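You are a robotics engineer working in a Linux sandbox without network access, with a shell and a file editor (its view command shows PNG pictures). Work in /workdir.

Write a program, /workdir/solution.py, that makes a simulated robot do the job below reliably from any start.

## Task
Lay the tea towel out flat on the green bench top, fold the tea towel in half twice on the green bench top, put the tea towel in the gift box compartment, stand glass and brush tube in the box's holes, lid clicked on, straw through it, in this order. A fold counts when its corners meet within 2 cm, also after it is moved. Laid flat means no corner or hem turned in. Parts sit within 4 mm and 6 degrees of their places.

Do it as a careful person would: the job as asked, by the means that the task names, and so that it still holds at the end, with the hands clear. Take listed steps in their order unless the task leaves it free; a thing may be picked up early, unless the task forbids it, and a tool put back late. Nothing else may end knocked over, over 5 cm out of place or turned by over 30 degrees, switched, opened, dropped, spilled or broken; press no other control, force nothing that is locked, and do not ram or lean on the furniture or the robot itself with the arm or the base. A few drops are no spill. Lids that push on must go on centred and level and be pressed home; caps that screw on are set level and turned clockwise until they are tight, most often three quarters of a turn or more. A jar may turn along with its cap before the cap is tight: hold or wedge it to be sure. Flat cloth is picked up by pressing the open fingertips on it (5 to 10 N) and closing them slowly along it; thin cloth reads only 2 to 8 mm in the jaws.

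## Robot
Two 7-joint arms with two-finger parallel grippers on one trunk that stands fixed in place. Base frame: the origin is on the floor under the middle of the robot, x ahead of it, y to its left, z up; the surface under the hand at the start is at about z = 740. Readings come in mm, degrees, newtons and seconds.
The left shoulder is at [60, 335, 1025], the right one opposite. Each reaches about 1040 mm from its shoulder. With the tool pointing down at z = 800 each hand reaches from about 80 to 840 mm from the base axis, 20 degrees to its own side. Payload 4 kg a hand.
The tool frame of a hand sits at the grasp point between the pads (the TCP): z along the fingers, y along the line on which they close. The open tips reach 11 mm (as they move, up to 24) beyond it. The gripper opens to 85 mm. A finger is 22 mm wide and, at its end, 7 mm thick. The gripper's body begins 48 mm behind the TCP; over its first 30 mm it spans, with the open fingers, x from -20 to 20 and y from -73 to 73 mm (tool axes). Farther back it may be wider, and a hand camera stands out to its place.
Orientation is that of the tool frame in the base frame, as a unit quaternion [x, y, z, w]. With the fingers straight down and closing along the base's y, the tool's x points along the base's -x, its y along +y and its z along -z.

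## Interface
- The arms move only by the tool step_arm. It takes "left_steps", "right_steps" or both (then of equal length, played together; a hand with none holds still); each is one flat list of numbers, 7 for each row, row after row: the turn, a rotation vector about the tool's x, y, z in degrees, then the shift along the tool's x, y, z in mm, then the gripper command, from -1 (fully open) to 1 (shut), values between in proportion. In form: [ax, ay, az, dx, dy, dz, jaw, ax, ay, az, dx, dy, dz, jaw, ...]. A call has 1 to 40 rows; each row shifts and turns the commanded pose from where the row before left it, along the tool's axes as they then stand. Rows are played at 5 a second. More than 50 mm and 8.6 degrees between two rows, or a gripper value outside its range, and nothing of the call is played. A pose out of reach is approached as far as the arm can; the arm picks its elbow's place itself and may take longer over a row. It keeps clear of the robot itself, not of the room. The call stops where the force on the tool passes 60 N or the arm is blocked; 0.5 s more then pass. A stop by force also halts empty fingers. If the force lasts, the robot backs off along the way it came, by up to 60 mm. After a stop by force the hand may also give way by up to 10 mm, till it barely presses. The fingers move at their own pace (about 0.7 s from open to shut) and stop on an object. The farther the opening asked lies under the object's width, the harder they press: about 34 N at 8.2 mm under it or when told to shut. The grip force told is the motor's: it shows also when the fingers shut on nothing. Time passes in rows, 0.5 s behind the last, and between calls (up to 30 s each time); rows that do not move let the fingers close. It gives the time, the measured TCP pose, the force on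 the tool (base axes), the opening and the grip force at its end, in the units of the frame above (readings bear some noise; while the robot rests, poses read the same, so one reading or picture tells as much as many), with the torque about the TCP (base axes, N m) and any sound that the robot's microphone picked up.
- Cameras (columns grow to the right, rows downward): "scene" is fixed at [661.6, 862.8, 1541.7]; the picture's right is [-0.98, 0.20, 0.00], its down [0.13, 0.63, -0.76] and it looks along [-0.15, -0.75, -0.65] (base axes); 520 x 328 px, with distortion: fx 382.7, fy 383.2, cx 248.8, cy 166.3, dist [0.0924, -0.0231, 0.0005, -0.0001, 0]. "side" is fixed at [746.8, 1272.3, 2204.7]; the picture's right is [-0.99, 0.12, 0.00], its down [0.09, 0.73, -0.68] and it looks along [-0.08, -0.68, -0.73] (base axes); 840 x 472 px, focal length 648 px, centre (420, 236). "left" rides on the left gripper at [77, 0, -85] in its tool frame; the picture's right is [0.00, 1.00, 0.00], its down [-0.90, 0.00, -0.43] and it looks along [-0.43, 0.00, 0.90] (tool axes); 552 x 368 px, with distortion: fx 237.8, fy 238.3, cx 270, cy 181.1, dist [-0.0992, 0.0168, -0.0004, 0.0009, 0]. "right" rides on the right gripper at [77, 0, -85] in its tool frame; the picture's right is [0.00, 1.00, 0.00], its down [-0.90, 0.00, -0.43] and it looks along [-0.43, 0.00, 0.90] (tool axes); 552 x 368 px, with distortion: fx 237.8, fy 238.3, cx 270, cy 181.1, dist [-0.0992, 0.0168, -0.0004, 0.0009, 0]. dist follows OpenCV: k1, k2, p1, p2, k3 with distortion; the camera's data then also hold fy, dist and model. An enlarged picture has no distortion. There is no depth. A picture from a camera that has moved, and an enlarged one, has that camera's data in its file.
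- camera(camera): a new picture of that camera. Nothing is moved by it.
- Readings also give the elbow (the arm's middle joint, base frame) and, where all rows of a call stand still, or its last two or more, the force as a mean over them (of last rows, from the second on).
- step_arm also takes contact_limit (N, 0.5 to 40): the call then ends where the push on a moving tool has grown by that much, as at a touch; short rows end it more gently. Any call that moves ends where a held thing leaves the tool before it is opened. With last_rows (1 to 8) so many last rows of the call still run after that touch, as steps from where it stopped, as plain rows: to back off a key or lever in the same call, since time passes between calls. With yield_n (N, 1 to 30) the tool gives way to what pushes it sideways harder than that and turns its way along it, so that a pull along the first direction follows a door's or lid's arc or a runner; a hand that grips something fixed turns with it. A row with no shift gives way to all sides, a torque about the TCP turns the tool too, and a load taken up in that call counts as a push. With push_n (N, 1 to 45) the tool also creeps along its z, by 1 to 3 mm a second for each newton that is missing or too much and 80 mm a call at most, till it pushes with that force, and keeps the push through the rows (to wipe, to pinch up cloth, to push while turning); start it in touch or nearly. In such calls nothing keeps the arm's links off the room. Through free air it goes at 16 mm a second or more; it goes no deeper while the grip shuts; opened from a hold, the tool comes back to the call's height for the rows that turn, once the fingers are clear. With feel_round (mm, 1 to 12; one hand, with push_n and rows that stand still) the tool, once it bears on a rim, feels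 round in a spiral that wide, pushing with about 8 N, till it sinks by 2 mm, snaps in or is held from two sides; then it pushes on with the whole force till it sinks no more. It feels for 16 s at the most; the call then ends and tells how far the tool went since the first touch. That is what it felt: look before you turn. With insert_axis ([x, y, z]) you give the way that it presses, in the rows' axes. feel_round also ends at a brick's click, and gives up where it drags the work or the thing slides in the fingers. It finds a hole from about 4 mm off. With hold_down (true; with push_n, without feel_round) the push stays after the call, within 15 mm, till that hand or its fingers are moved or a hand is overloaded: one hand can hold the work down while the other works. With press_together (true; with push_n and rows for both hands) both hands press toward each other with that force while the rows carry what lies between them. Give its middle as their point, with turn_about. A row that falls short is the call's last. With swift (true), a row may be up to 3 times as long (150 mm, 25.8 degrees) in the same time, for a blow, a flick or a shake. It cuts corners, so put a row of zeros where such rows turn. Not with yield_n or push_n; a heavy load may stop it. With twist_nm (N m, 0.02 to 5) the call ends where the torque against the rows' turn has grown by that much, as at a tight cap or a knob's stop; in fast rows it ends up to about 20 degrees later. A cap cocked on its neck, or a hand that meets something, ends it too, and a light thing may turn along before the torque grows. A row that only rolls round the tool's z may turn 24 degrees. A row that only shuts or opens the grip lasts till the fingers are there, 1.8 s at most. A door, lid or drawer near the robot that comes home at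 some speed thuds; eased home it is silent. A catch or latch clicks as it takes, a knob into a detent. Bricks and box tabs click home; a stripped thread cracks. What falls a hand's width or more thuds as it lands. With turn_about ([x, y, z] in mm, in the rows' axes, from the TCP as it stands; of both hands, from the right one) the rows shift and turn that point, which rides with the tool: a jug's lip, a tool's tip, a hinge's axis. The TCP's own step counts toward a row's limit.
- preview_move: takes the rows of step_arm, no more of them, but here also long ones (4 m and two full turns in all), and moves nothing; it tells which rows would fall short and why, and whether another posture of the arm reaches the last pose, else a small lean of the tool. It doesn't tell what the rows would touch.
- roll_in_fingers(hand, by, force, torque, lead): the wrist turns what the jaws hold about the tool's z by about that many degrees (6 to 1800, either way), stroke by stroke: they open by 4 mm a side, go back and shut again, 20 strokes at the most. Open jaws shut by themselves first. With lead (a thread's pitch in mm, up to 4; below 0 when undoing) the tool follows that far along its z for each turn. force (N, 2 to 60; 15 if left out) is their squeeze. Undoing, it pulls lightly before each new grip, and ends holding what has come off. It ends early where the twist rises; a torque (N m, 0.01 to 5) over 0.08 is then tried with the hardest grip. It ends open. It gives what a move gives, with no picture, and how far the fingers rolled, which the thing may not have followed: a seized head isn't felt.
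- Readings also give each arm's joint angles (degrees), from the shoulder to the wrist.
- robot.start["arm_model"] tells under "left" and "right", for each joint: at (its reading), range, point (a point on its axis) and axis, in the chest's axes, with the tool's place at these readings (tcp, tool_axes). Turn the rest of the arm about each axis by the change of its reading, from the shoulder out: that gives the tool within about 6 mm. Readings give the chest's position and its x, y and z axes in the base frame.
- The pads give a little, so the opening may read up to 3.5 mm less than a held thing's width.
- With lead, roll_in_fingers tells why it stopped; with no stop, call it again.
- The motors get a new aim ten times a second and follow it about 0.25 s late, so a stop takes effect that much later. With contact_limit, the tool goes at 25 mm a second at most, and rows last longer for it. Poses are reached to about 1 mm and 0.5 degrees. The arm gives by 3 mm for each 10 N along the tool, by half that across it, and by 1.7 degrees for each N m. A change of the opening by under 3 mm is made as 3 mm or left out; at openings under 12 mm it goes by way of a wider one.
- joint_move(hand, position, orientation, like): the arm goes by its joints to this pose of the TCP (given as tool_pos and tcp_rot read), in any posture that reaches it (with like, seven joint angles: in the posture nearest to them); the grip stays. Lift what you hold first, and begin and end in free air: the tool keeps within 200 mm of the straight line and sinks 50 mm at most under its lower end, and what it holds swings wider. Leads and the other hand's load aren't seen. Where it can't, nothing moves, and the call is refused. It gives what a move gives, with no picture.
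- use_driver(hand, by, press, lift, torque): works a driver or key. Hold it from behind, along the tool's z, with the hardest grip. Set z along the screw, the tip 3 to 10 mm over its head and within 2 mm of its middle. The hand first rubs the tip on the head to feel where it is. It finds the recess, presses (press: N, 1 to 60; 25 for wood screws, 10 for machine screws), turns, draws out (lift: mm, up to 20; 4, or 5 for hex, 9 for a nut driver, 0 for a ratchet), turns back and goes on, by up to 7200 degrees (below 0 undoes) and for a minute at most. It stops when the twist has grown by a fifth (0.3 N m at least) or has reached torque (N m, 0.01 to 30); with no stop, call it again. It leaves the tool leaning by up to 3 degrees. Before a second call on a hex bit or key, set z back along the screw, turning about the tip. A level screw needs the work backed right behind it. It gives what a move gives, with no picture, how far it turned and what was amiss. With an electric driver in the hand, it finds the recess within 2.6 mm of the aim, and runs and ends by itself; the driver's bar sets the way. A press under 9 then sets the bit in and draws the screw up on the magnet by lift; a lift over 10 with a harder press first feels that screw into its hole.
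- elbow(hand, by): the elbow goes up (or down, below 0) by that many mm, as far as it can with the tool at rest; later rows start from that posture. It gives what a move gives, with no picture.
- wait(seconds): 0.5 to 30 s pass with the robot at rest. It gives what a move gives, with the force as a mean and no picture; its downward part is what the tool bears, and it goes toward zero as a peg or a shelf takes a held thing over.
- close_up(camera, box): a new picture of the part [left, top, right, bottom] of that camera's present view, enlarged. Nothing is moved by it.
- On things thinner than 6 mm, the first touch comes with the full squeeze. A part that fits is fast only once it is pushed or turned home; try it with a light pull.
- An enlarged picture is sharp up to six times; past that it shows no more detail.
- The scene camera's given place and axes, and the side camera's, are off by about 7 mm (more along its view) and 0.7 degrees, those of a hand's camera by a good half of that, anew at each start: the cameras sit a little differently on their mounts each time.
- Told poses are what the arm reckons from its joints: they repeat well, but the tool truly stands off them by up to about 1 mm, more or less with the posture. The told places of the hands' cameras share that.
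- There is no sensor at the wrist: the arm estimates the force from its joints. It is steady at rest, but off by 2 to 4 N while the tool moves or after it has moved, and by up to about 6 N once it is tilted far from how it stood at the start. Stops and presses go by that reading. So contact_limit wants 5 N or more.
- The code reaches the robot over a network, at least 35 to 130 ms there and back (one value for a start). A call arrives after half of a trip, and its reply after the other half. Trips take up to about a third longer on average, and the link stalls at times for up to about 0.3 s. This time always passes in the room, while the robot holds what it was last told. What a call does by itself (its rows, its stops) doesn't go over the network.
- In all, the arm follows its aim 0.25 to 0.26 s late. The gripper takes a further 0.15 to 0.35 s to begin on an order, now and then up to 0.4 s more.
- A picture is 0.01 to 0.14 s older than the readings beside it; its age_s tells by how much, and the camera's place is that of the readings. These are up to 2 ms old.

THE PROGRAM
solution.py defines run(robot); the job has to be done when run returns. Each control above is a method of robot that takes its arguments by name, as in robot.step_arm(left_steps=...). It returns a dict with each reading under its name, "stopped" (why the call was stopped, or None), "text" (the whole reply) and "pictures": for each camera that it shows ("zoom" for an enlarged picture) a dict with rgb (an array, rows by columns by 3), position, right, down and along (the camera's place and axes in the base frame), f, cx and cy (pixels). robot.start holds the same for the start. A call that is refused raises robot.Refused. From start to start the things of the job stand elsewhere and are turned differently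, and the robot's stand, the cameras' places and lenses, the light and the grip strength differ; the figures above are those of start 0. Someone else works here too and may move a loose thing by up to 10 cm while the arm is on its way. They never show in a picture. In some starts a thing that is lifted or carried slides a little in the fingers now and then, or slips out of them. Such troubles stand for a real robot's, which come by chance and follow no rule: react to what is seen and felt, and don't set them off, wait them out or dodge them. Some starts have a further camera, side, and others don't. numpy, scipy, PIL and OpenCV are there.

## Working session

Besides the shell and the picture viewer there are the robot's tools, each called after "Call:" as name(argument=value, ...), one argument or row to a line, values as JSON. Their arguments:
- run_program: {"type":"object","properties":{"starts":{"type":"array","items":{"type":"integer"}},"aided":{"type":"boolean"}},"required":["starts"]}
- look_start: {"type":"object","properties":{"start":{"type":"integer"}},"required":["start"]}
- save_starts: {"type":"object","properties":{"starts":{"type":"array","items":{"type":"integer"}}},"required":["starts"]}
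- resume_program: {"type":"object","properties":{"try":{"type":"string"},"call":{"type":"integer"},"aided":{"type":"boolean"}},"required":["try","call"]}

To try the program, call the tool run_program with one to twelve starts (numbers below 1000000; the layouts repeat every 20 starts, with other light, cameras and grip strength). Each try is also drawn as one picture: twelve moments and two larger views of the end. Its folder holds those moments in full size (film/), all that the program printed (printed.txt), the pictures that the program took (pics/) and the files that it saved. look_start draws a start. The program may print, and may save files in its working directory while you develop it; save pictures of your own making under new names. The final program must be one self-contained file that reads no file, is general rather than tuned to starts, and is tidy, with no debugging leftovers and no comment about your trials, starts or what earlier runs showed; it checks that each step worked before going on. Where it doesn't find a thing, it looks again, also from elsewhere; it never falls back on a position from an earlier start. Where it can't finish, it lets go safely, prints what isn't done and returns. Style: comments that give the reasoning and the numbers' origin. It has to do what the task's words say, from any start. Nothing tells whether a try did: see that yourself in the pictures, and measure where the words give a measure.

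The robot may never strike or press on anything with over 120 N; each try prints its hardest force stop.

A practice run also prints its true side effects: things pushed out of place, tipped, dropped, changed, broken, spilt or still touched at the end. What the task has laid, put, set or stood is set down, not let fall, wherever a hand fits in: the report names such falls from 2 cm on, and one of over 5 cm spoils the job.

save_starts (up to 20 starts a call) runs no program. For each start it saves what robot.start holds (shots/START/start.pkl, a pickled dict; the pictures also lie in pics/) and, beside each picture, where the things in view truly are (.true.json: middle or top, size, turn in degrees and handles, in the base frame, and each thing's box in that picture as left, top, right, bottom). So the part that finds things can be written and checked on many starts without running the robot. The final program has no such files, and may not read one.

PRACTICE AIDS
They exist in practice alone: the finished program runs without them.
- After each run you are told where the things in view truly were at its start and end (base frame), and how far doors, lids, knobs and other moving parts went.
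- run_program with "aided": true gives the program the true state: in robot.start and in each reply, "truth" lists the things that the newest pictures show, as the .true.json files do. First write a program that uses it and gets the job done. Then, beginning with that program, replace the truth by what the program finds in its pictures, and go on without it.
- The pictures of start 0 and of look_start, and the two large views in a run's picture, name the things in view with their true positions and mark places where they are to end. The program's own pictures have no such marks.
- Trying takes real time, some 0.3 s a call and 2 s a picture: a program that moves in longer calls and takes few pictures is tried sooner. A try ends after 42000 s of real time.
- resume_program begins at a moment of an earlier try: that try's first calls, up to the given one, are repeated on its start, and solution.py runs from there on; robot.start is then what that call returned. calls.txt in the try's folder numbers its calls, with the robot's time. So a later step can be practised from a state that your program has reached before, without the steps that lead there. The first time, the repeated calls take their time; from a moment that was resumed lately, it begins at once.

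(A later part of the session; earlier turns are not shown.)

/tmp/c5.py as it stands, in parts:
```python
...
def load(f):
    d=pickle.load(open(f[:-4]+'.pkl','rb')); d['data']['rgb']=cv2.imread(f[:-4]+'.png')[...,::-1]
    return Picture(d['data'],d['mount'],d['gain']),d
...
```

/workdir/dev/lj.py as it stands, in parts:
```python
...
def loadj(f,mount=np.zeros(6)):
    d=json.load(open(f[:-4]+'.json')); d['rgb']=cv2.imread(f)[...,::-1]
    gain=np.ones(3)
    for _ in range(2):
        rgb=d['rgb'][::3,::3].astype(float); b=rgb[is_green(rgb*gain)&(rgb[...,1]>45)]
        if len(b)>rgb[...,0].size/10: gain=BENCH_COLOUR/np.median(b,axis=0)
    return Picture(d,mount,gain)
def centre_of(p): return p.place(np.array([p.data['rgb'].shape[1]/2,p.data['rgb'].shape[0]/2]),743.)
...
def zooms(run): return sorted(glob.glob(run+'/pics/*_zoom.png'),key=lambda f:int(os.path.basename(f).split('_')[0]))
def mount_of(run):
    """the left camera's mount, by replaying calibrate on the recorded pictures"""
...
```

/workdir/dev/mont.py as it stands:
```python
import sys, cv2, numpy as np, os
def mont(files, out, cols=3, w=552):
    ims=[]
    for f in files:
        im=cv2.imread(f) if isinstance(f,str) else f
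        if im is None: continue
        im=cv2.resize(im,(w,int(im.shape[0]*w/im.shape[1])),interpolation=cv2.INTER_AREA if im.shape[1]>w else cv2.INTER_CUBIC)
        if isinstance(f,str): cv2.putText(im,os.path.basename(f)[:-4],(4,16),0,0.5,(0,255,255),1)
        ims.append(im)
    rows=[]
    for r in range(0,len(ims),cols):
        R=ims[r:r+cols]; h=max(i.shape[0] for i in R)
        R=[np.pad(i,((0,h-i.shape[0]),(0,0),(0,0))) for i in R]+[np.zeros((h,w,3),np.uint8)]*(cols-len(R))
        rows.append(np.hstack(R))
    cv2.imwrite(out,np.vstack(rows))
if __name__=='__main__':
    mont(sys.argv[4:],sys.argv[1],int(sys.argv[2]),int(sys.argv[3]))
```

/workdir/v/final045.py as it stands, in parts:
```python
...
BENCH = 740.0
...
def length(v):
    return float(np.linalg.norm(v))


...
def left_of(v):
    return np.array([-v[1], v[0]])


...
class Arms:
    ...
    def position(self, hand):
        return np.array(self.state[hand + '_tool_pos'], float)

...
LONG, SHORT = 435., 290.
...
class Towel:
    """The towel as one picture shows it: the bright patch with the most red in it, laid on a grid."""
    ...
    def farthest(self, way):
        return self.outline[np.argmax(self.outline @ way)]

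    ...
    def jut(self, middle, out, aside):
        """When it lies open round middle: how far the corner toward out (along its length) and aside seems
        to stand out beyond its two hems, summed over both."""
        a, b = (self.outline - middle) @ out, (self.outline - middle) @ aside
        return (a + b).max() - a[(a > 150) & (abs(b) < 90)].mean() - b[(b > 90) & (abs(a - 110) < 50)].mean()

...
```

Call:
run_program(
  starts=[900,902,905,906,907,909,910,911,912,913,916,918],
)

```text
start 900: the program ran to its end; ended at 422 s after 210 calls; force stops 0; side effects: none; picture: runs/045_start900/film.png
truly, at the start (base frame, mm): tea towel middle [381.0, 438.0, 765.0], its own corners [[478.0, 547.0, 762.0], [465.0, 467.0, 747.0], [316.0, 411.0, 777.0], [357.0, 493.0, 779.0]], 17% lying open; green bench top top [630.0, 230.0, 740.0], turned 90.0 degrees; gift box compartment top [529.0, -76.0, 744.0], turned -94.0 degrees; gift box middle [531.0, -40.0, 760.0], turned -94.0 degrees; gift glass middle [297.0, -28.0, 801.0], turned 91.0 degrees; short steel straw middle [298.0, -98.0, 822.0], turned 91.0 degrees; green brush tube middle [299.0, -154.0, 801.0], turned 91.0 degrees; dark gift lid middle [295.0, 54.0, 753.0], turned 91.0 degrees; narrow parts tray middle [297.0, -46.0, 754.0], turned -89.0 degrees
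truly, at the end (base frame, mm): tea towel middle [538.0, -68.0, 747.0], its own corners [[440.0, 7.0, 751.0], [447.0, 7.0, 752.0], [437.0, 12.0, 745.0], [445.0, 6.0, 747.0]], 26% lying open; green bench top top [630.0, 230.0, 740.0], turned 90.0 degrees; gift box compartment top [529.0, -76.0, 744.0], turned -94.0 degrees; gift box middle [531.0, -41.0, 760.0], turned -94.0 degrees; gift glass middle [444.0, 75.0, 800.0], turned 99.0 degrees; short steel straw middle [444.0, 74.0, 826.0], turned 99.0 degrees; green brush tube middle [523.0, 70.0, 800.0], turned 100.0 degrees; dark gift lid middle [444.0, 75.0, 857.0], turned 99.0 degrees; narrow parts tray middle [297.0, -46.0, 754.0], turned -89.0 degrees
The gift box is packed.

start 902: the program ran to its end; ended at 828 s after 365 calls; force stops 0; side effects: none; picture: runs/045_start902/film.png
truly, at the start (base frame, mm): tea towel middle [440.0, 440.0, 765.0], its own corners [[537.0, 543.0, 748.0], [520.0, 448.0, 742.0], [348.0, 357.0, 741.0], [416.0, 488.0, 788.0]], 19% lying open; green bench top top [630.0, 280.0, 740.0], turned 90.0 degrees; gift box compartment top [649.0, 102.0, 744.0], turned 43.0 degrees; gift box middle [623.0, 77.0, 760.0], turned 43.0 degrees; gift glass middle [305.0, 35.0, 801.0], turned 87.0 degrees; short steel straw middle [301.0, -35.0, 822.0], turned 87.0 degrees; green brush tube middle [299.0, -91.0, 801.0], turned 87.0 degrees; dark gift lid middle [309.0, 117.0, 753.0], turned 87.0 degrees; narrow parts tray middle [304.0, 17.0, 754.0], turned -93.0 degrees
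truly, at the end (base frame, mm): tea towel middle [640.0, 89.0, 748.0], its own corners [[520.0, 123.0, 748.0], [525.0, 118.0, 758.0], [517.0, 122.0, 746.0], [521.0, 119.0, 748.0]], 26% lying open; green bench top top [630.0, 280.0, 740.0], turned 90.0 degrees; gift box compartment top [649.0, 101.0, 744.0], turned 43.0 degrees; gift box middle [623.0, 77.0, 760.0], turned 43.0 degrees; gift glass middle [607.0, -67.0, 800.0], turned 102.0 degrees; short steel straw middle [607.0, -66.0, 827.0], turned 102.0 degrees; green brush tube middle [552.0, -10.0, 800.0], turned 100.0 degrees; dark gift lid middle [607.0, -67.0, 855.0], turned 102.0 degrees; narrow parts tray middle [304.0, 17.0, 754.0], turned -93.0 degrees
The gift box is packed.

start 905: the program ran to its end; ended at 690 s after 322 calls; force stops 0; side effects: none; picture: runs/045_start905/film.png
truly, at the start (base frame, mm): tea towel middle [401.0, 485.0, 760.0], its own corners [[482.0, 603.0, 755.0], [505.0, 535.0, 747.0], [357.0, 334.0, 741.0], [394.0, 562.0, 741.0]], 23% lying open; green bench top top [630.0, 280.0, 740.0], turned 90.0 degrees; gift box compartment top [575.0, -30.0, 744.0], turned -92.0 degrees; gift box middle [576.0, 6.0, 760.0], turned -92.0 degrees; gift glass middle [306.0, -34.0, 801.0], turned 86.0 degrees; short steel straw middle [301.0, -104.0, 822.0], turned 86.0 degrees; green brush tube middle [297.0, -160.0, 801.0], turned 86.0 degrees; dark gift lid middle [313.0, 47.0, 753.0], turned 86.0 degrees; narrow parts tray middle [305.0, -52.0, 754.0], turned -94.0 degrees
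truly, at the end (base frame, mm): tea towel middle [585.0, -19.0, 748.0], its own corners [[486.0, 56.0, 750.0], [486.0, 58.0, 748.0], [488.0, 57.0, 747.0], [485.0, 56.0, 745.0]], 26% lying open; green bench top top [630.0, 280.0, 740.0], turned 90.0 degrees; gift box compartment top [576.0, -29.0, 744.0], turned -93.0 degrees; gift box middle [577.0, 6.0, 760.0], turned -93.0 degrees; gift glass middle [488.0, 120.0, 800.0], turned 99.0 degrees; short steel straw middle [488.0, 120.0, 827.0], turned 101.0 degrees; green brush tube middle [568.0, 117.0, 800.0], turned 100.0 degrees; dark gift lid middle [488.0, 121.0, 857.0], turned 101.0 degrees; narrow parts tray middle [305.0, -52.0, 754.0], turned -94.0 degrees
The gift box is packed.

start 906: the program ran to its end; ended at 714 s after 325 calls; force stops 0; side effects: none; picture: runs/045_start906/film.png
truly, at the start (base frame, mm): tea towel middle [412.0, 457.0, 762.0], its own corners [[502.0, 554.0, 743.0], [498.0, 468.0, 741.0], [312.0, 367.0, 741.0], [459.0, 485.0, 771.0]], 22% lying open; green bench top top [630.0, 280.0, 740.0], turned 90.0 degrees; gift box compartment top [581.0, 8.0, 744.0], turned -64.0 degrees; gift box middle [565.0, 40.0, 760.0], turned -64.0 degrees; gift glass middle [302.0, -25.0, 801.0], turned 91.0 degrees; short steel straw middle [303.0, -95.0, 822.0], turned 91.0 degrees; green brush tube middle [303.0, -151.0, 801.0], turned 91.0 degrees; dark gift lid middle [301.0, 57.0, 753.0], turned 91.0 degrees; narrow parts tray middle [302.0, -43.0, 754.0], turned -89.0 degrees
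truly, at the end (base frame, mm): tea towel middle [582.0, 20.0, 748.0], its own corners [[459.0, 35.0, 750.0], [456.0, 35.0, 747.0], [461.0, 36.0, 747.0], [458.0, 35.0, 745.0]], 27% lying open; green bench top top [630.0, 280.0, 740.0], turned 90.0 degrees; gift box compartment top [582.0, 10.0, 744.0], turned -65.0 degrees; gift box middle [567.0, 42.0, 760.0], turned -65.0 degrees; gift glass middle [434.0, 101.0, 800.0], turned 99.0 degrees; short steel straw middle [434.0, 102.0, 827.0], turned 101.0 degrees; green brush tube middle [506.0, 134.0, 800.0], turned 89.0 degrees; dark gift lid middle [435.0, 101.0, 857.0], turned 100.0 degrees; narrow parts tray middle [302.0, -43.0, 754.0], turned -89.0 degrees
The gift box is packed.

start 907: the program ran to its end; ended at 785 s after 356 calls; force stops 0; side effects: none; picture: runs/045_start907/film.png
truly, at the start (base frame, mm): tea towel middle [439.0, 398.0, 762.0], its own corners [[551.0, 497.0, 757.0], [521.0, 409.0, 741.0], [362.0, 295.0, 741.0], [399.0, 457.0, 781.0]], 20% lying open; green bench top top [630.0, 230.0, 740.0], turned 90.0 degrees; gift box compartment top [587.0, -70.0, 744.0], turned -82.0 degrees; gift box middle [582.0, -35.0, 760.0], turned -82.0 degrees; gift glass middle [300.0, -33.0, 801.0], turned 89.0 degrees; short steel straw middle [299.0, -103.0, 822.0], turned 89.0 degrees; green brush tube middle [297.0, -159.0, 801.0], turned 89.0 degrees; dark gift lid middle [302.0, 49.0, 753.0], turned 89.0 degrees; narrow parts tray middle [300.0, -51.0, 754.0], turned -91.0 degrees
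truly, at the end (base frame, mm): tea towel middle [595.0, -63.0, 748.0], its own corners [[489.0, -9.0, 756.0], [487.0, -8.0, 755.0], [484.0, -8.0, 752.0], [481.0, -7.0, 745.0]], 26% lying open; green bench top top [630.0, 230.0, 740.0], turned 90.0 degrees; gift box compartment top [587.0, -69.0, 744.0], turned -82.0 degrees; gift box middle [582.0, -34.0, 760.0], turned -82.0 degrees; gift glass middle [472.0, 63.0, 800.0], turned 96.0 degrees; short steel straw middle [472.0, 63.0, 826.0], turned 104.0 degrees; green brush tube middle [552.0, 74.0, 800.0], turned 100.0 degrees; dark gift lid middle [472.0, 63.0, 855.0], turned 105.0 degrees; narrow parts tray middle [300.0, -52.0, 754.0], turned -91.0 degrees
The gift box is packed.

start 909: the program ran to its end; ended at 421 s after 215 calls; force stops 0; side effects: none; picture: runs/045_start909/film.png
truly, at the start (base frame, mm): tea towel middle [489.0, 417.0, 761.0], its own corners [[629.0, 481.0, 751.0], [611.0, 406.0, 741.0], [372.0, 345.0, 741.0], [468.0, 497.0, 754.0]], 23% lying open; green bench top top [630.0, 230.0, 740.0], turned 90.0 degrees; gift box compartment top [547.0, 77.0, 744.0], turned 93.0 degrees; gift box middle [549.0, 41.0, 760.0], turned 93.0 degrees; gift glass middle [324.0, -96.0, 801.0], turned 90.0 degrees; short steel straw middle [325.0, -166.0, 822.0], turned 90.0 degrees; green brush tube middle [325.0, -222.0, 801.0], turned 90.0 degrees; dark gift lid middle [324.0, -14.0, 753.0], turned 90.0 degrees; narrow parts tray middle [324.0, -114.0, 754.0], turned -90.0 degrees
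truly, at the end (base frame, mm): tea towel middle [553.0, 90.0, 748.0], its own corners [[441.0, 149.0, 749.0], [449.0, 153.0, 750.0], [447.0, 155.0, 745.0], [455.0, 152.0, 747.0]], 26% lying open; green bench top top [630.0, 230.0, 740.0], turned 90.0 degrees; gift box compartment top [548.0, 77.0, 744.0], turned 93.0 degrees; gift box middle [550.0, 41.0, 760.0], turned 93.0 degrees; gift glass middle [651.0, -64.0, 800.0], turned 127.0 degrees; short steel straw middle [650.0, -63.0, 826.0], turned 129.0 degrees; green brush tube middle [571.0, -67.0, 800.0], turned 101.0 degrees; dark gift lid middle [651.0, -64.0, 855.0], turned 129.0 degrees; narrow parts tray middle [325.0, -114.0, 754.0], turned -90.0 degrees
The gift box is packed.

start 910: the program ran to its end; ended at 488 s after 238 calls; force stops 0; side effects: none; picture: runs/045_start910/film.png
truly, at the start (base frame, mm): tea towel middle [372.0, 376.0, 764.0], its own corners [[433.0, 502.0, 755.0], [477.0, 387.0, 741.0], [287.0, 290.0, 741.0], [412.0, 370.0, 763.0]], 21% lying open; green bench top top [630.0, 230.0, 740.0], turned 90.0 degrees; gift box compartment top [537.0, -181.0, 744.0], turned -94.0 degrees; gift box middle [539.0, -145.0, 760.0], turned -94.0 degrees; gift glass middle [303.0, -32.0, 801.0], turned 92.0 degrees; short steel straw middle [305.0, -102.0, 822.0], turned 92.0 degrees; green brush tube middle [307.0, -158.0, 801.0], turned 92.0 degrees; dark gift lid middle [300.0, 50.0, 753.0], turned 92.0 degrees; narrow parts tray middle [303.0, -50.0, 754.0], turned -88.0 degrees
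truly, at the end (base frame, mm): tea towel middle [543.0, -169.0, 748.0], its own corners [[450.0, -87.0, 745.0], [449.0, -88.0, 746.0], [449.0, -91.0, 748.0], [450.0, -92.0, 750.0]], 26% lying open; green bench top top [630.0, 230.0, 740.0], turned 90.0 degrees; gift box compartment top [537.0, -180.0, 744.0], turned -94.0 degrees; gift box middle [540.0, -145.0, 760.0], turned -94.0 degrees; gift glass middle [454.0, -28.0, 800.0], turned 105.0 degrees; short steel straw middle [455.0, -29.0, 826.0], turned 93.0 degrees; green brush tube middle [533.0, -33.0, 800.0], turned 100.0 degrees; dark gift lid middle [455.0, -28.0, 857.0], turned 102.0 degrees; narrow parts tray middle [304.0, -50.0, 754.0], turned -88.0 degrees
The gift box is packed.

start 911: the program ran to its end; ended at 1232 s after 533 calls; force stops 0; side effects: none; picture: runs/045_start911/film.png
truly, at the start (base frame, mm): tea towel middle [402.0, 439.0, 764.0], its own corners [[496.0, 541.0, 749.0], [497.0, 487.0, 749.0], [367.0, 382.0, 820.0], [454.0, 518.0, 778.0]], 20% lying open; green bench top top [630.0, 230.0, 740.0], turned 90.0 degrees; gift box compartment top [594.0, 78.0, 744.0], turned 114.0 degrees; gift box middle [609.0, 45.0, 760.0], turned 114.0 degrees; gift glass middle [300.0, -78.0, 801.0], turned 92.0 degrees; short steel straw middle [302.0, -148.0, 822.0], turned 92.0 degrees; green brush tube middle [305.0, -204.0, 801.0], turned 92.0 degrees; dark gift lid middle [297.0, 4.0, 753.0], turned 92.0 degrees; narrow parts tray middle [300.0, -96.0, 754.0], turned -88.0 degrees
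truly, at the end (base frame, mm): tea towel middle [600.0, 87.0, 748.0], its own corners [[477.0, 114.0, 756.0], [477.0, 111.0, 755.0], [480.0, 117.0, 748.0], [481.0, 118.0, 745.0]], 26% lying open; green bench top top [630.0, 230.0, 740.0], turned 90.0 degrees; gift box compartment top [595.0, 78.0, 744.0], turned 114.0 degrees; gift box middle [610.0, 45.0, 760.0], turned 114.0 degrees; gift glass middle [443.0, -27.0, 790.0], turned 110.0 degrees; short steel straw middle [302.0, -148.0, 822.0], turned 92.0 degrees; green brush tube middle [305.0, -204.0, 801.0], turned 92.0 degrees; dark gift lid middle [297.0, 4.0, 753.0], turned 92.0 degrees; narrow parts tray middle [300.0, -96.0, 754.0], turned -88.0 degrees
Stopped: the glass was not found. Not done: the glass in its hole; the brush tube in its hole; the lid on the glass; the straw through the lid.

start 912: the program ran to its end; ended at 617 s after 295 calls; force stops 0; side effects: none; picture: runs/045_start912/film.png
truly, at the start (base frame, mm): tea towel middle [459.0, 380.0, 762.0], its own corners [[592.0, 455.0, 757.0], [560.0, 375.0, 743.0], [359.0, 328.0, 741.0], [433.0, 436.0, 763.0]], 23% lying open; green bench top top [630.0, 230.0, 740.0], turned 90.0 degrees; gift box compartment top [568.0, -44.0, 744.0], turned -72.0 degrees; gift box middle [557.0, -10.0, 760.0], turned -72.0 degrees; gift glass middle [297.0, -73.0, 801.0], turned 92.0 degrees; short steel straw middle [299.0, -143.0, 822.0], turned 92.0 degrees; green brush tube middle [302.0, -199.0, 801.0], turned 92.0 degrees; dark gift lid middle [293.0, 9.0, 753.0], turned 92.0 degrees; narrow parts tray middle [297.0, -91.0, 754.0], turned -88.0 degrees
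truly, at the end (base frame, mm): tea towel middle [573.0, -31.0, 750.0], its own corners [[457.0, 0.0, 763.0], [465.0, 1.0, 770.0], [449.0, -4.0, 750.0], [453.0, -4.0, 754.0]], 25% lying open; green bench top top [630.0, 230.0, 740.0], turned 90.0 degrees; gift box compartment top [568.0, -44.0, 744.0], turned -72.0 degrees; gift box middle [557.0, -10.0, 760.0], turned -72.0 degrees; gift glass middle [432.0, 66.0, 800.0], turned 100.0 degrees; short steel straw middle [432.0, 65.0, 826.0], turned 101.0 degrees; green brush tube middle [509.0, 91.0, 800.0], turned 100.0 degrees; dark gift lid middle [432.0, 66.0, 857.0], turned 101.0 degrees; narrow parts tray middle [297.0, -91.0, 754.0], turned -88.0 degrees
The gift box is packed.

start 913: the program ran to its end; ended at 483 s after 232 calls; force stops 0; side effects: none; picture: runs/045_start913/film.png
truly, at the start (base frame, mm): tea towel middle [399.0, 420.0, 763.0], its own corners [[456.0, 535.0, 741.0], [484.0, 442.0, 741.0], [306.0, 312.0, 742.0], [442.0, 476.0, 784.0]], 22% lying open; green bench top top [630.0, 280.0, 740.0], turned 90.0 degrees; gift box compartment top [566.0, 19.0, 744.0], turned -104.0 degrees; gift box middle [575.0, 54.0, 760.0], turned -104.0 degrees; gift glass middle [313.0, 25.0, 801.0], turned 92.0 degrees; short steel straw middle [315.0, -45.0, 822.0], turned 92.0 degrees; green brush tube middle [316.0, -101.0, 801.0], turned 92.0 degrees; dark gift lid middle [311.0, 107.0, 753.0], turned 92.0 degrees; narrow parts tray middle [314.0, 7.0, 754.0], turned -88.0 degrees
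truly, at the end (base frame, mm): tea towel middle [574.0, 25.0, 748.0], its own corners [[496.0, 123.0, 747.0], [497.0, 125.0, 745.0], [496.0, 122.0, 756.0], [496.0, 122.0, 748.0]], 26% lying open; green bench top top [630.0, 280.0, 740.0], turned 90.0 degrees; gift box compartment top [566.0, 19.0, 744.0], turned -104.0 degrees; gift box middle [575.0, 54.0, 760.0], turned -104.0 degrees; gift glass middle [511.0, 185.0, 800.0], turned 100.0 degrees; short steel straw middle [510.0, 185.0, 827.0], turned 100.0 degrees; green brush tube middle [588.0, 164.0, 800.0], turned 100.0 degrees; dark gift lid middle [510.0, 184.0, 857.0], turned 100.0 degrees; narrow parts tray middle [313.0, 7.0, 754.0], turned -89.0 degrees
The gift box is packed.

start 916: the program ran to its end; ended at 609 s after 291 calls; force stops 0; side effects: none; picture: runs/045_start916/film.png
truly, at the start (base frame, mm): tea towel middle [469.0, 420.0, 760.0], its own corners [[582.0, 521.0, 766.0], [568.0, 446.0, 750.0], [395.0, 293.0, 741.0], [496.0, 473.0, 776.0]], 23% lying open; green bench top top [630.0, 230.0, 740.0], turned 90.0 degrees; gift box compartment top [551.0, 123.0, 744.0], turned 86.0 degrees; gift box middle [549.0, 87.0, 760.0], turned 86.0 degrees; gift glass middle [299.0, -66.0, 801.0], turned 87.0 degrees; short steel straw middle [295.0, -135.0, 822.0], turned 87.0 degrees; green brush tube middle [292.0, -191.0, 801.0], turned 87.0 degrees; dark gift lid middle [304.0, 16.0, 753.0], turned 87.0 degrees; narrow parts tray middle [298.0, -84.0, 754.0], turned -93.0 degrees
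truly, at the end (base frame, mm): tea towel middle [557.0, 137.0, 748.0], its own corners [[461.0, 221.0, 745.0], [467.0, 216.0, 747.0], [458.0, 212.0, 747.0], [467.0, 213.0, 748.0]], 26% lying open; green bench top top [630.0, 230.0, 740.0], turned 90.0 degrees; gift box compartment top [551.0, 123.0, 744.0], turned 86.0 degrees; gift box middle [549.0, 87.0, 760.0], turned 86.0 degrees; gift glass middle [636.0, -29.0, 800.0], turned 108.0 degrees; short steel straw middle [636.0, -28.0, 826.0], turned 120.0 degrees; green brush tube middle [557.0, -23.0, 800.0], turned 101.0 degrees; dark gift lid middle [637.0, -29.0, 857.0], turned 104.0 degrees; narrow parts tray middle [299.0, -84.0, 754.0], turned -93.0 degrees
The gift box is packed.

start 918: the program ran to its end; ended at 801 s after 365 calls; force stops 0; side effects: none; picture: runs/045_start918/film.png
truly, at the start (base frame, mm): tea towel middle [416.0, 418.0, 765.0], its own corners [[504.0, 533.0, 752.0], [496.0, 435.0, 746.0], [323.0, 329.0, 741.0], [435.0, 455.0, 775.0]], 19% lying open; green bench top top [630.0, 230.0, 740.0], turned 90.0 degrees; gift box compartment top [581.0, -46.0, 744.0], turned -68.0 degrees; gift box middle [568.0, -12.0, 760.0], turned -68.0 degrees; gift glass middle [300.0, -26.0, 801.0], turned 93.0 degrees; short steel straw middle [304.0, -96.0, 822.0], turned 93.0 degrees; green brush tube middle [307.0, -152.0, 801.0], turned 93.0 degrees; dark gift lid middle [295.0, 56.0, 753.0], turned 93.0 degrees; narrow parts tray middle [301.0, -44.0, 754.0], turned -87.0 degrees
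truly, at the end (base frame, mm): tea towel middle [581.0, -40.0, 748.0], its own corners [[460.0, -10.0, 749.0], [459.0, -13.0, 749.0], [466.0, -9.0, 752.0], [461.0, -19.0, 755.0]], 26% lying open; green bench top top [630.0, 230.0, 740.0], turned 90.0 degrees; gift box compartment top [581.0, -45.0, 744.0], turned -68.0 degrees; gift box middle [568.0, -12.0, 760.0], turned -68.0 degrees; gift glass middle [438.0, 54.0, 800.0], turned 104.0 degrees; short steel straw middle [438.0, 55.0, 827.0], turned 110.0 degrees; green brush tube middle [512.0, 85.0, 800.0], turned 111.0 degrees; dark gift lid middle [438.0, 54.0, 857.0], turned 101.0 degrees; narrow parts tray middle [301.0, -44.0, 754.0], turned -87.0 degrees
The gift box is packed.
```

```bash
cd /workdir; tail -42 runs/045_start911/calls.txt | tr '\n' ';'; echo; ls runs/045_start911/pics/*.png | xargs -n1 basename | sort -n | tail -50 | tr '\n' ' '; echo; ls runs/045_start912/pics/*.png | xargs -n1 basename | sort -n | tr '\n' ' '
```

```text
492 1206.0 s close_up;493 1209.1 s step_arm;494 1211.3 s step_arm;495 1213.1 s step_arm;496 1214.7 s step_arm;497 1216.9 s step_arm;498 1216.9 s close_up;499 1218.9 s step_arm;500 1221.9 s step_arm;501 1221.9 s close_up;502 1223.3 s step_arm;503 1223.4 s close_up;504 1223.5 s close_up;505 1223.7 s close_up;506 1223.8 s close_up;507 1224.0 s close_up;508 1224.1 s close_up;509 1224.2 s close_up;510 1224.3 s close_up;511 1224.4 s close_up;512 1225.8 s step_arm;513 1225.8 s close_up;514 1226.0 s close_up;515 1226.1 s close_up;516 1226.3 s close_up;517 1226.4 s close_up;518 1226.5 s close_up;519 1226.6 s close_up;520 1226.7 s close_up;521 1226.8 s close_up;522 1228.5 s step_arm;523 1228.5 s close_up;524 1228.7 s close_up;525 1228.8 s close_up;526 1228.9 s close_up;527 1229.0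 s close_up;528 1229.2 s close_up;529 1229.2 s close_up;530 1229.3 s close_up;531 1229.4 s close_up;532 1231.2 s step_arm;533 1232.2 s step_arm;
456_zoom.png 460_zoom.png 462_zoom.png 464_zoom.png 474_zoom.png 481_zoom.png 488_zoom.png 496_zoom.png 502_zoom.png 508_zoom.png 515_zoom.png 522_zoom.png 530_right.png 531_zoom.png 533_right.png 540_zoom.png 542_left.png 543_zoom.png 545_left.png 547_zoom.png 549_zoom.png 555_zoom.png 559_zoom.png 561_zoom.png 562_zoom.png 563_zoom.png 564_zoom.png 565_zoom.png 566_zoom.png 567_zoom.png 568_zoom.png 569_zoom.png 571_zoom.png 572_zoom.png 573_zoom.png 574_zoom.png 575_zoom.png 576_zoom.png 577_zoom.png 578_zoom.png 579_zoom.png 581_zoom.png 582_zoom.png 583_zoom.png 584_zoom.png 585_zoom.png 586_zoom.png 587_zoom.png 588_zoom.png 589_zoom.png 
000_left.png 000_right.png 000_scene.png 000_side.png 003_left.png 004_zoom.png 006_left.png 009_zoom.png 011_zoom.png 014_zoom.png 018_zoom.png 021_zoom.png 024_zoom.png 028_zoom.png 030_zoom.png 042_zoom.png 054_zoom.png 073_zoom.png 079_zoom.png 081_zoom.png 084_zoom.png 096_zoom.png 106_zoom.png 118_zoom.png 123_zoom.png 126_zoom.png 128_zoom.png 139_zoom.png 149_zoom.png 161_zoom.png 165_zoom.png 168_zoom.png 170_zoom.png 180_zoom.png 188_zoom.png 195_zoom.png 203_zoom.png 210_zoom.png 216_zoom.png 224_zoom.png 231_zoom.png 239_right.png 240_zoom.png 242_right.png 250_zoom.png 252_left.png 253_zoom.png 255_left.png 257_zoom.png 259_zoom.png 265_zoom.png 266_zoom.png 268_zoom.png 273_zoom.png 275_zoom.png 277_zoom.png 283_zoom.png 284_zoom.png 286_zoom.png 287_zoom.png 292_zoom.png 294_zoom.png 296_zoom.png 298_zoom.png 300_zoom.png 302_zoom.png 304_zoom.png 310_zoom.png 311_zoom.png 313_zoom.png 318_zoom.png 324_zoom.png 326_zoom.png 328_zoom.png 334_zoom.png 341_zoom.png 
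```

View /workdir/runs/045_start911/film.png

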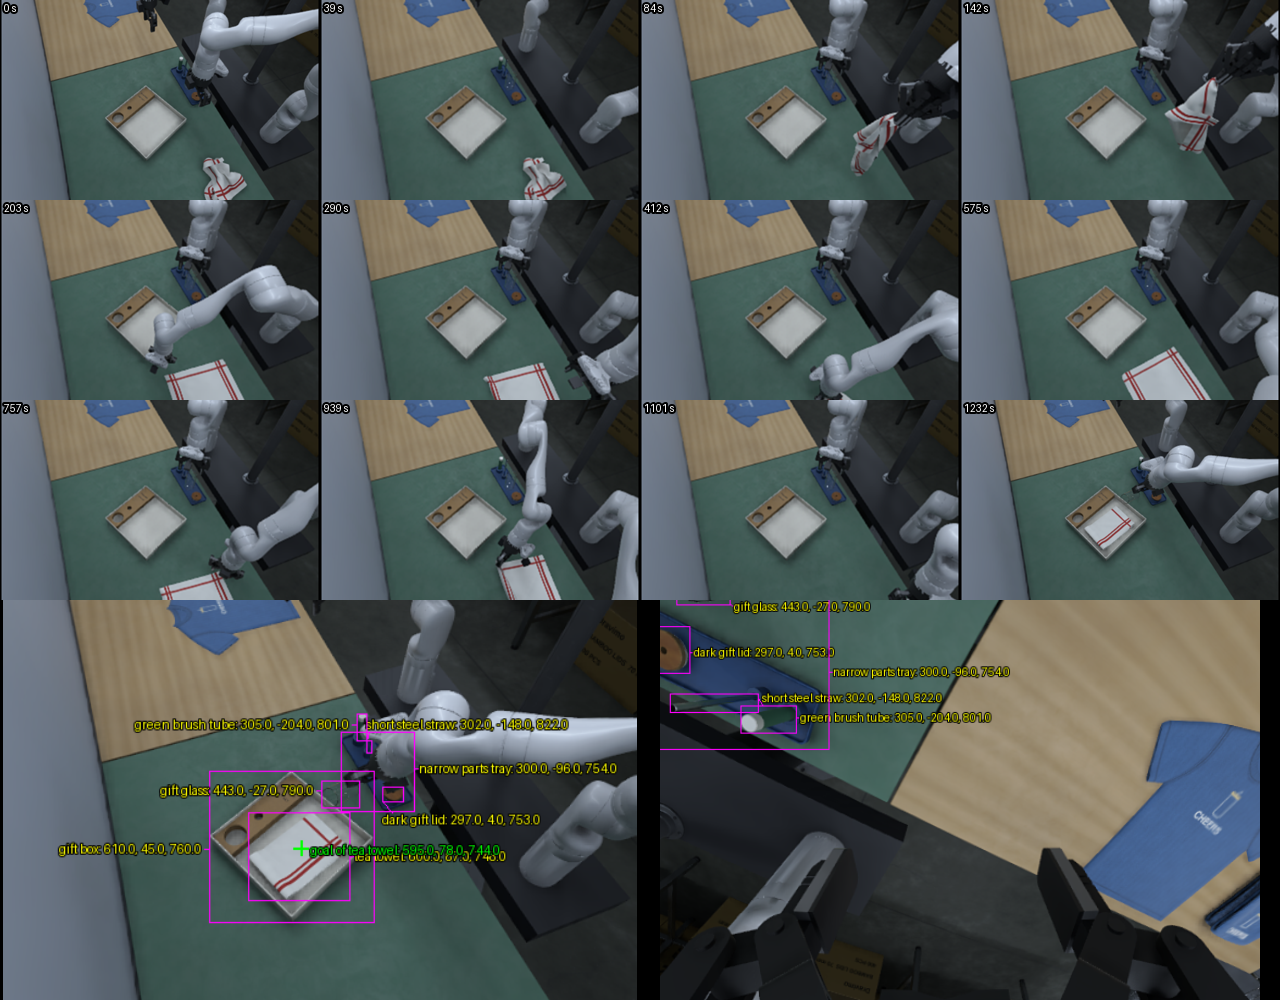

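```bash
cd /workdir && P=runs/045_start911/pics; python3 dev/mont.py /tmp/m.png 3 560 $P/547_zoom.png $P/549_zoom.png $P/555_zoom.png $P/559_zoom.png $P/561_zoom.png $P/562_zoom.png $P/571_zoom.png $P/581_zoom.png $P/584_zoom.png; sed -n 484,503p runs/045_start911/calls.txt | tr '\n' ';'; for n in 547 549 555 559 561; do python3 -c "
import json;d=json.load(open('$P/${n}_zoom.json'));print($n,d['position'],d['along'])"; done
```

```text
484 1199.0 s step_arm;485 1199.0 s camera;486 1199.2 s close_up;487 1200.8 s step_arm;488 1200.8 s camera;489 1204.4 s step_arm;490 1204.5 s close_up;491 1206.0 s step_arm;492 1206.0 s close_up;493 1209.1 s step_arm;494 1211.3 s step_arm;495 1213.1 s step_arm;496 1214.7 s step_arm;497 1216.9 s step_arm;498 1216.9 s close_up;499 1218.9 s step_arm;500 1221.9 s step_arm;501 1221.9 s close_up;502 1223.3 s step_arm;503 1223.4 s close_up;547 [299.1, -66.6, 1029.9] [0.0012, -0.0059, -1.0]
549 [303.4, -109.6, 999.5] [0.0025, -0.0052, -1.0]
555 [708.1, 3.8, 1026.6] [-0.0017, -0.0016, -1.0]
559 [444.1, -30.4, 1030.6] [-0.0032, 0.0001, -1.0]
561 [443.7, 9.2, 1131.0] [0.0008, -0.0009, -1.0]
```

View /tmp/m.png

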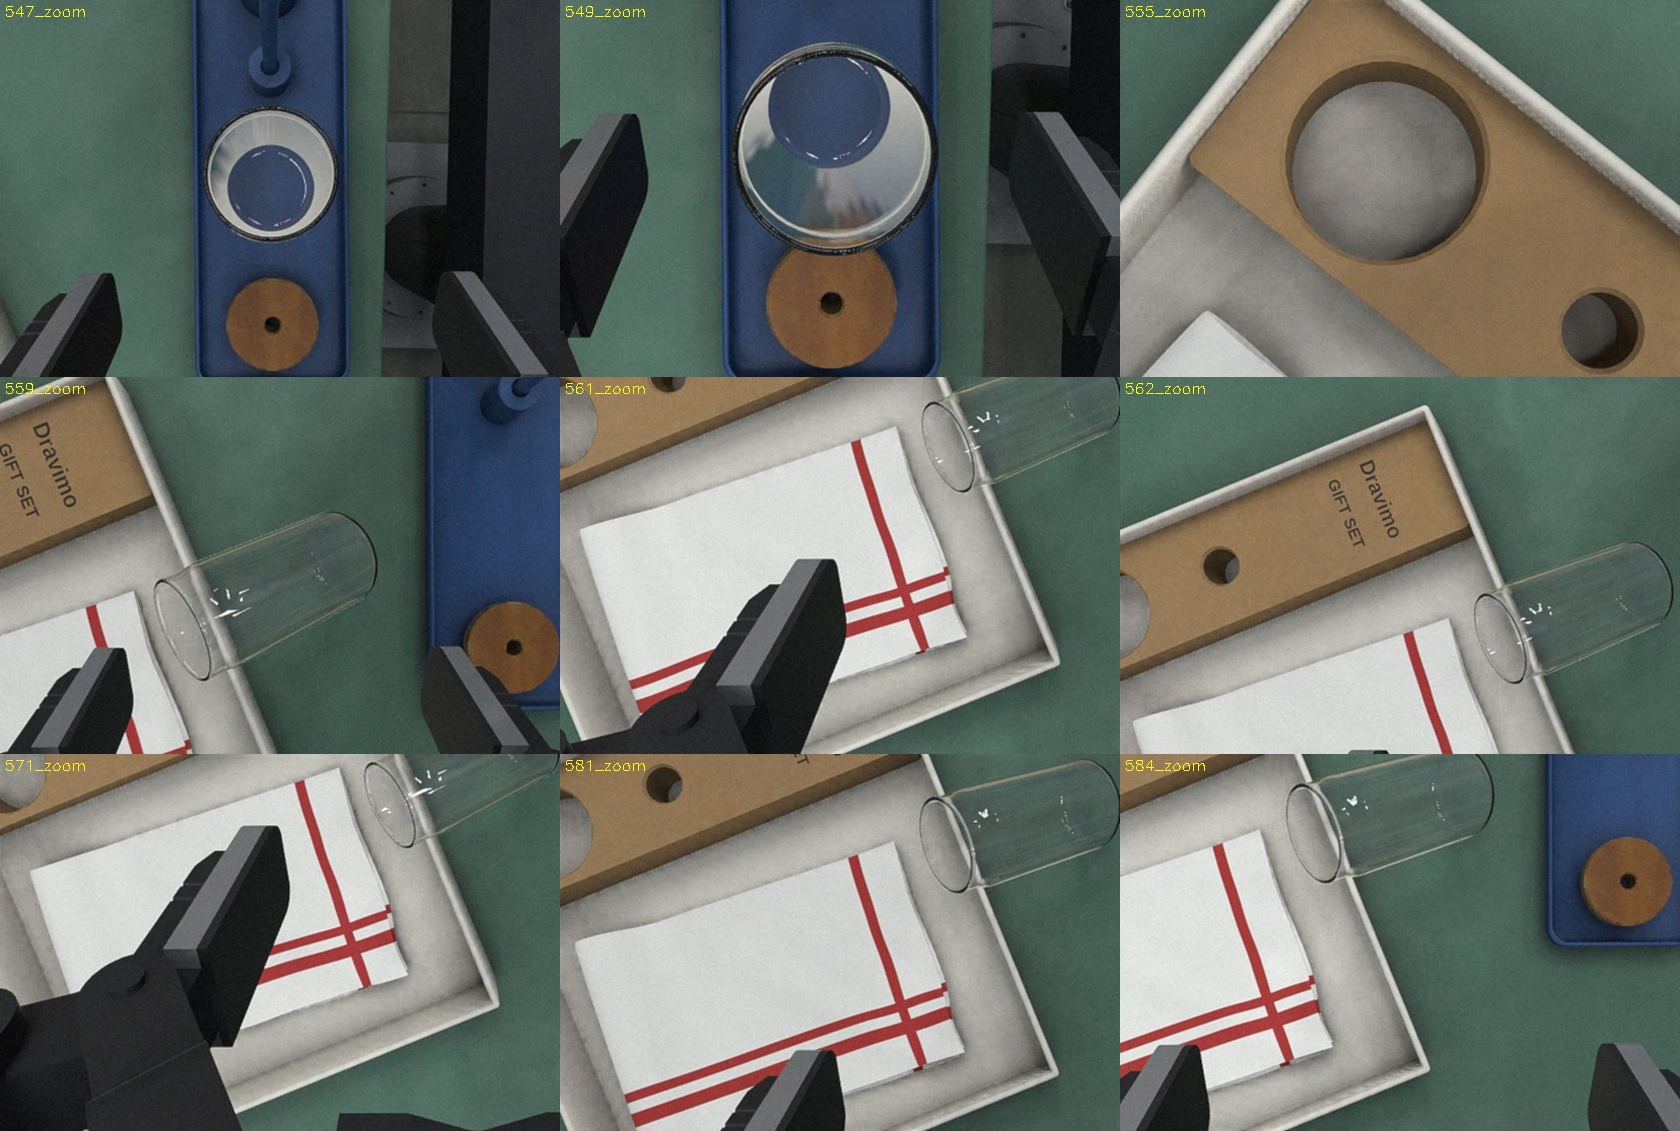

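```bash
cd /workdir && P=runs/045_start912/pics; python3 dev/mont.py /tmp/m.png 3 600 $P/165_zoom.png $P/168_zoom.png $P/170_zoom.png $P/180_zoom.png $P/203_zoom.png $P/210_zoom.png $P/216_zoom.png $P/231_zoom.png $P/250_zoom.png; cat > /tmp/c9.py <<'E'
exec(open('/workdir/dev/lj.py').read())
# curl values of every flat check, and stack numbers
for run in sorted(glob.glob('/workdir/runs/04[45]_start*')):
    M=mount_of(run); fs=zooms(run)[8:]; s=''
    for i,f in enumerate(fs[:-2]):
        p=loadj(f,M)
        if p.position[2]<1100: continue
        t=Towel(p,centre_of(p),225)
        if not(t.seen and t.whole and t.area>0.96*LONG*SHORT): continue
        for k,end in ((1,1),(2,-1)):
            q=loadj(fs[i+k],M); out=end*t.axis*np.sign(t.axis[1])
            if length(centre_of(q)-(t.centre+320*out))>120 or q.position[2]<1100: break
            o=Towel(q,centre_of(q),225); hs=[]
            for aside in (left_of(out),-left_of(out)):
                c=t.farthest(out+aside); sl=[(c-v.eye[:2])@(out+aside)/(v.eye[2]-BENCH) for v in (t,o)]
                hs.append((t.jut(t.centre,out,aside)-o.jut(t.centre,out,aside))/(sl[0]-sl[1]))
            s+=(' | '+os.path.basename(f)[:3] if k==1 else '')+' %s'%np.array(hs if end>0 else hs[::-1]).round().astype(int)
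    print(run[-3:],s)
E
python3 /tmp/c9.py 2>&1 | grep -v Warn
```

```text
801  | 109 [ 2 -2] [1 7]
803  | 102 [ 1 -2] [-1 -1]
804  | 071 [5 6] [2 0]
806  | 160 [5 1] [-2  2] | 292 [ 5 -3] [ 0 -1] | 497 [-1 10] [-2 10] | 685 [12  1] [-1 -1]
808  | 072 [ 1 -1] [ 0 -1]
809  | 211 [ 0 12] | 247 [-1  0] [ 8 -2]
810  | 086 [6 0] [-1  3] | 259 [0 0] [ 2 17] | 373 [11  3] [ 0 -2]
814  | 211 [0 0] [4 0]
815  | 074 [0 1] [-2 -1]
816  | 149 [ 6 -1] [ 5 -2]
817  | 072 [-3 -2] [-1  3]
819  | 087 [0 1] [-1  1]
900  | 073 [0 2] [-1 10]
902  | 253 [11  0] [ 9 -2]
905  | 162 [12  1] | 204 [-1  0] [-1 11]
906  | 159 [ 4 14] | 196 [1 0] [2 0]
907  | 242 [0 0] [7 9]
909  | 078 [-2  1] [8 8]
910  | 108 [-2  0] [ 1 -1]
911  | 116 [14  0] | 278 [13  3] | 460 [-1 -1] [5 6]
912  | 079 [1 9] [ 6 11] | 123 [6 0] [14  1] | 165 [-2  9] [7 2]
913  | 100 [4 1] [ 0 -1]
916  | 169 [-1  0] [0 0]
918  | 251 [0 3] [-1 -4]
```

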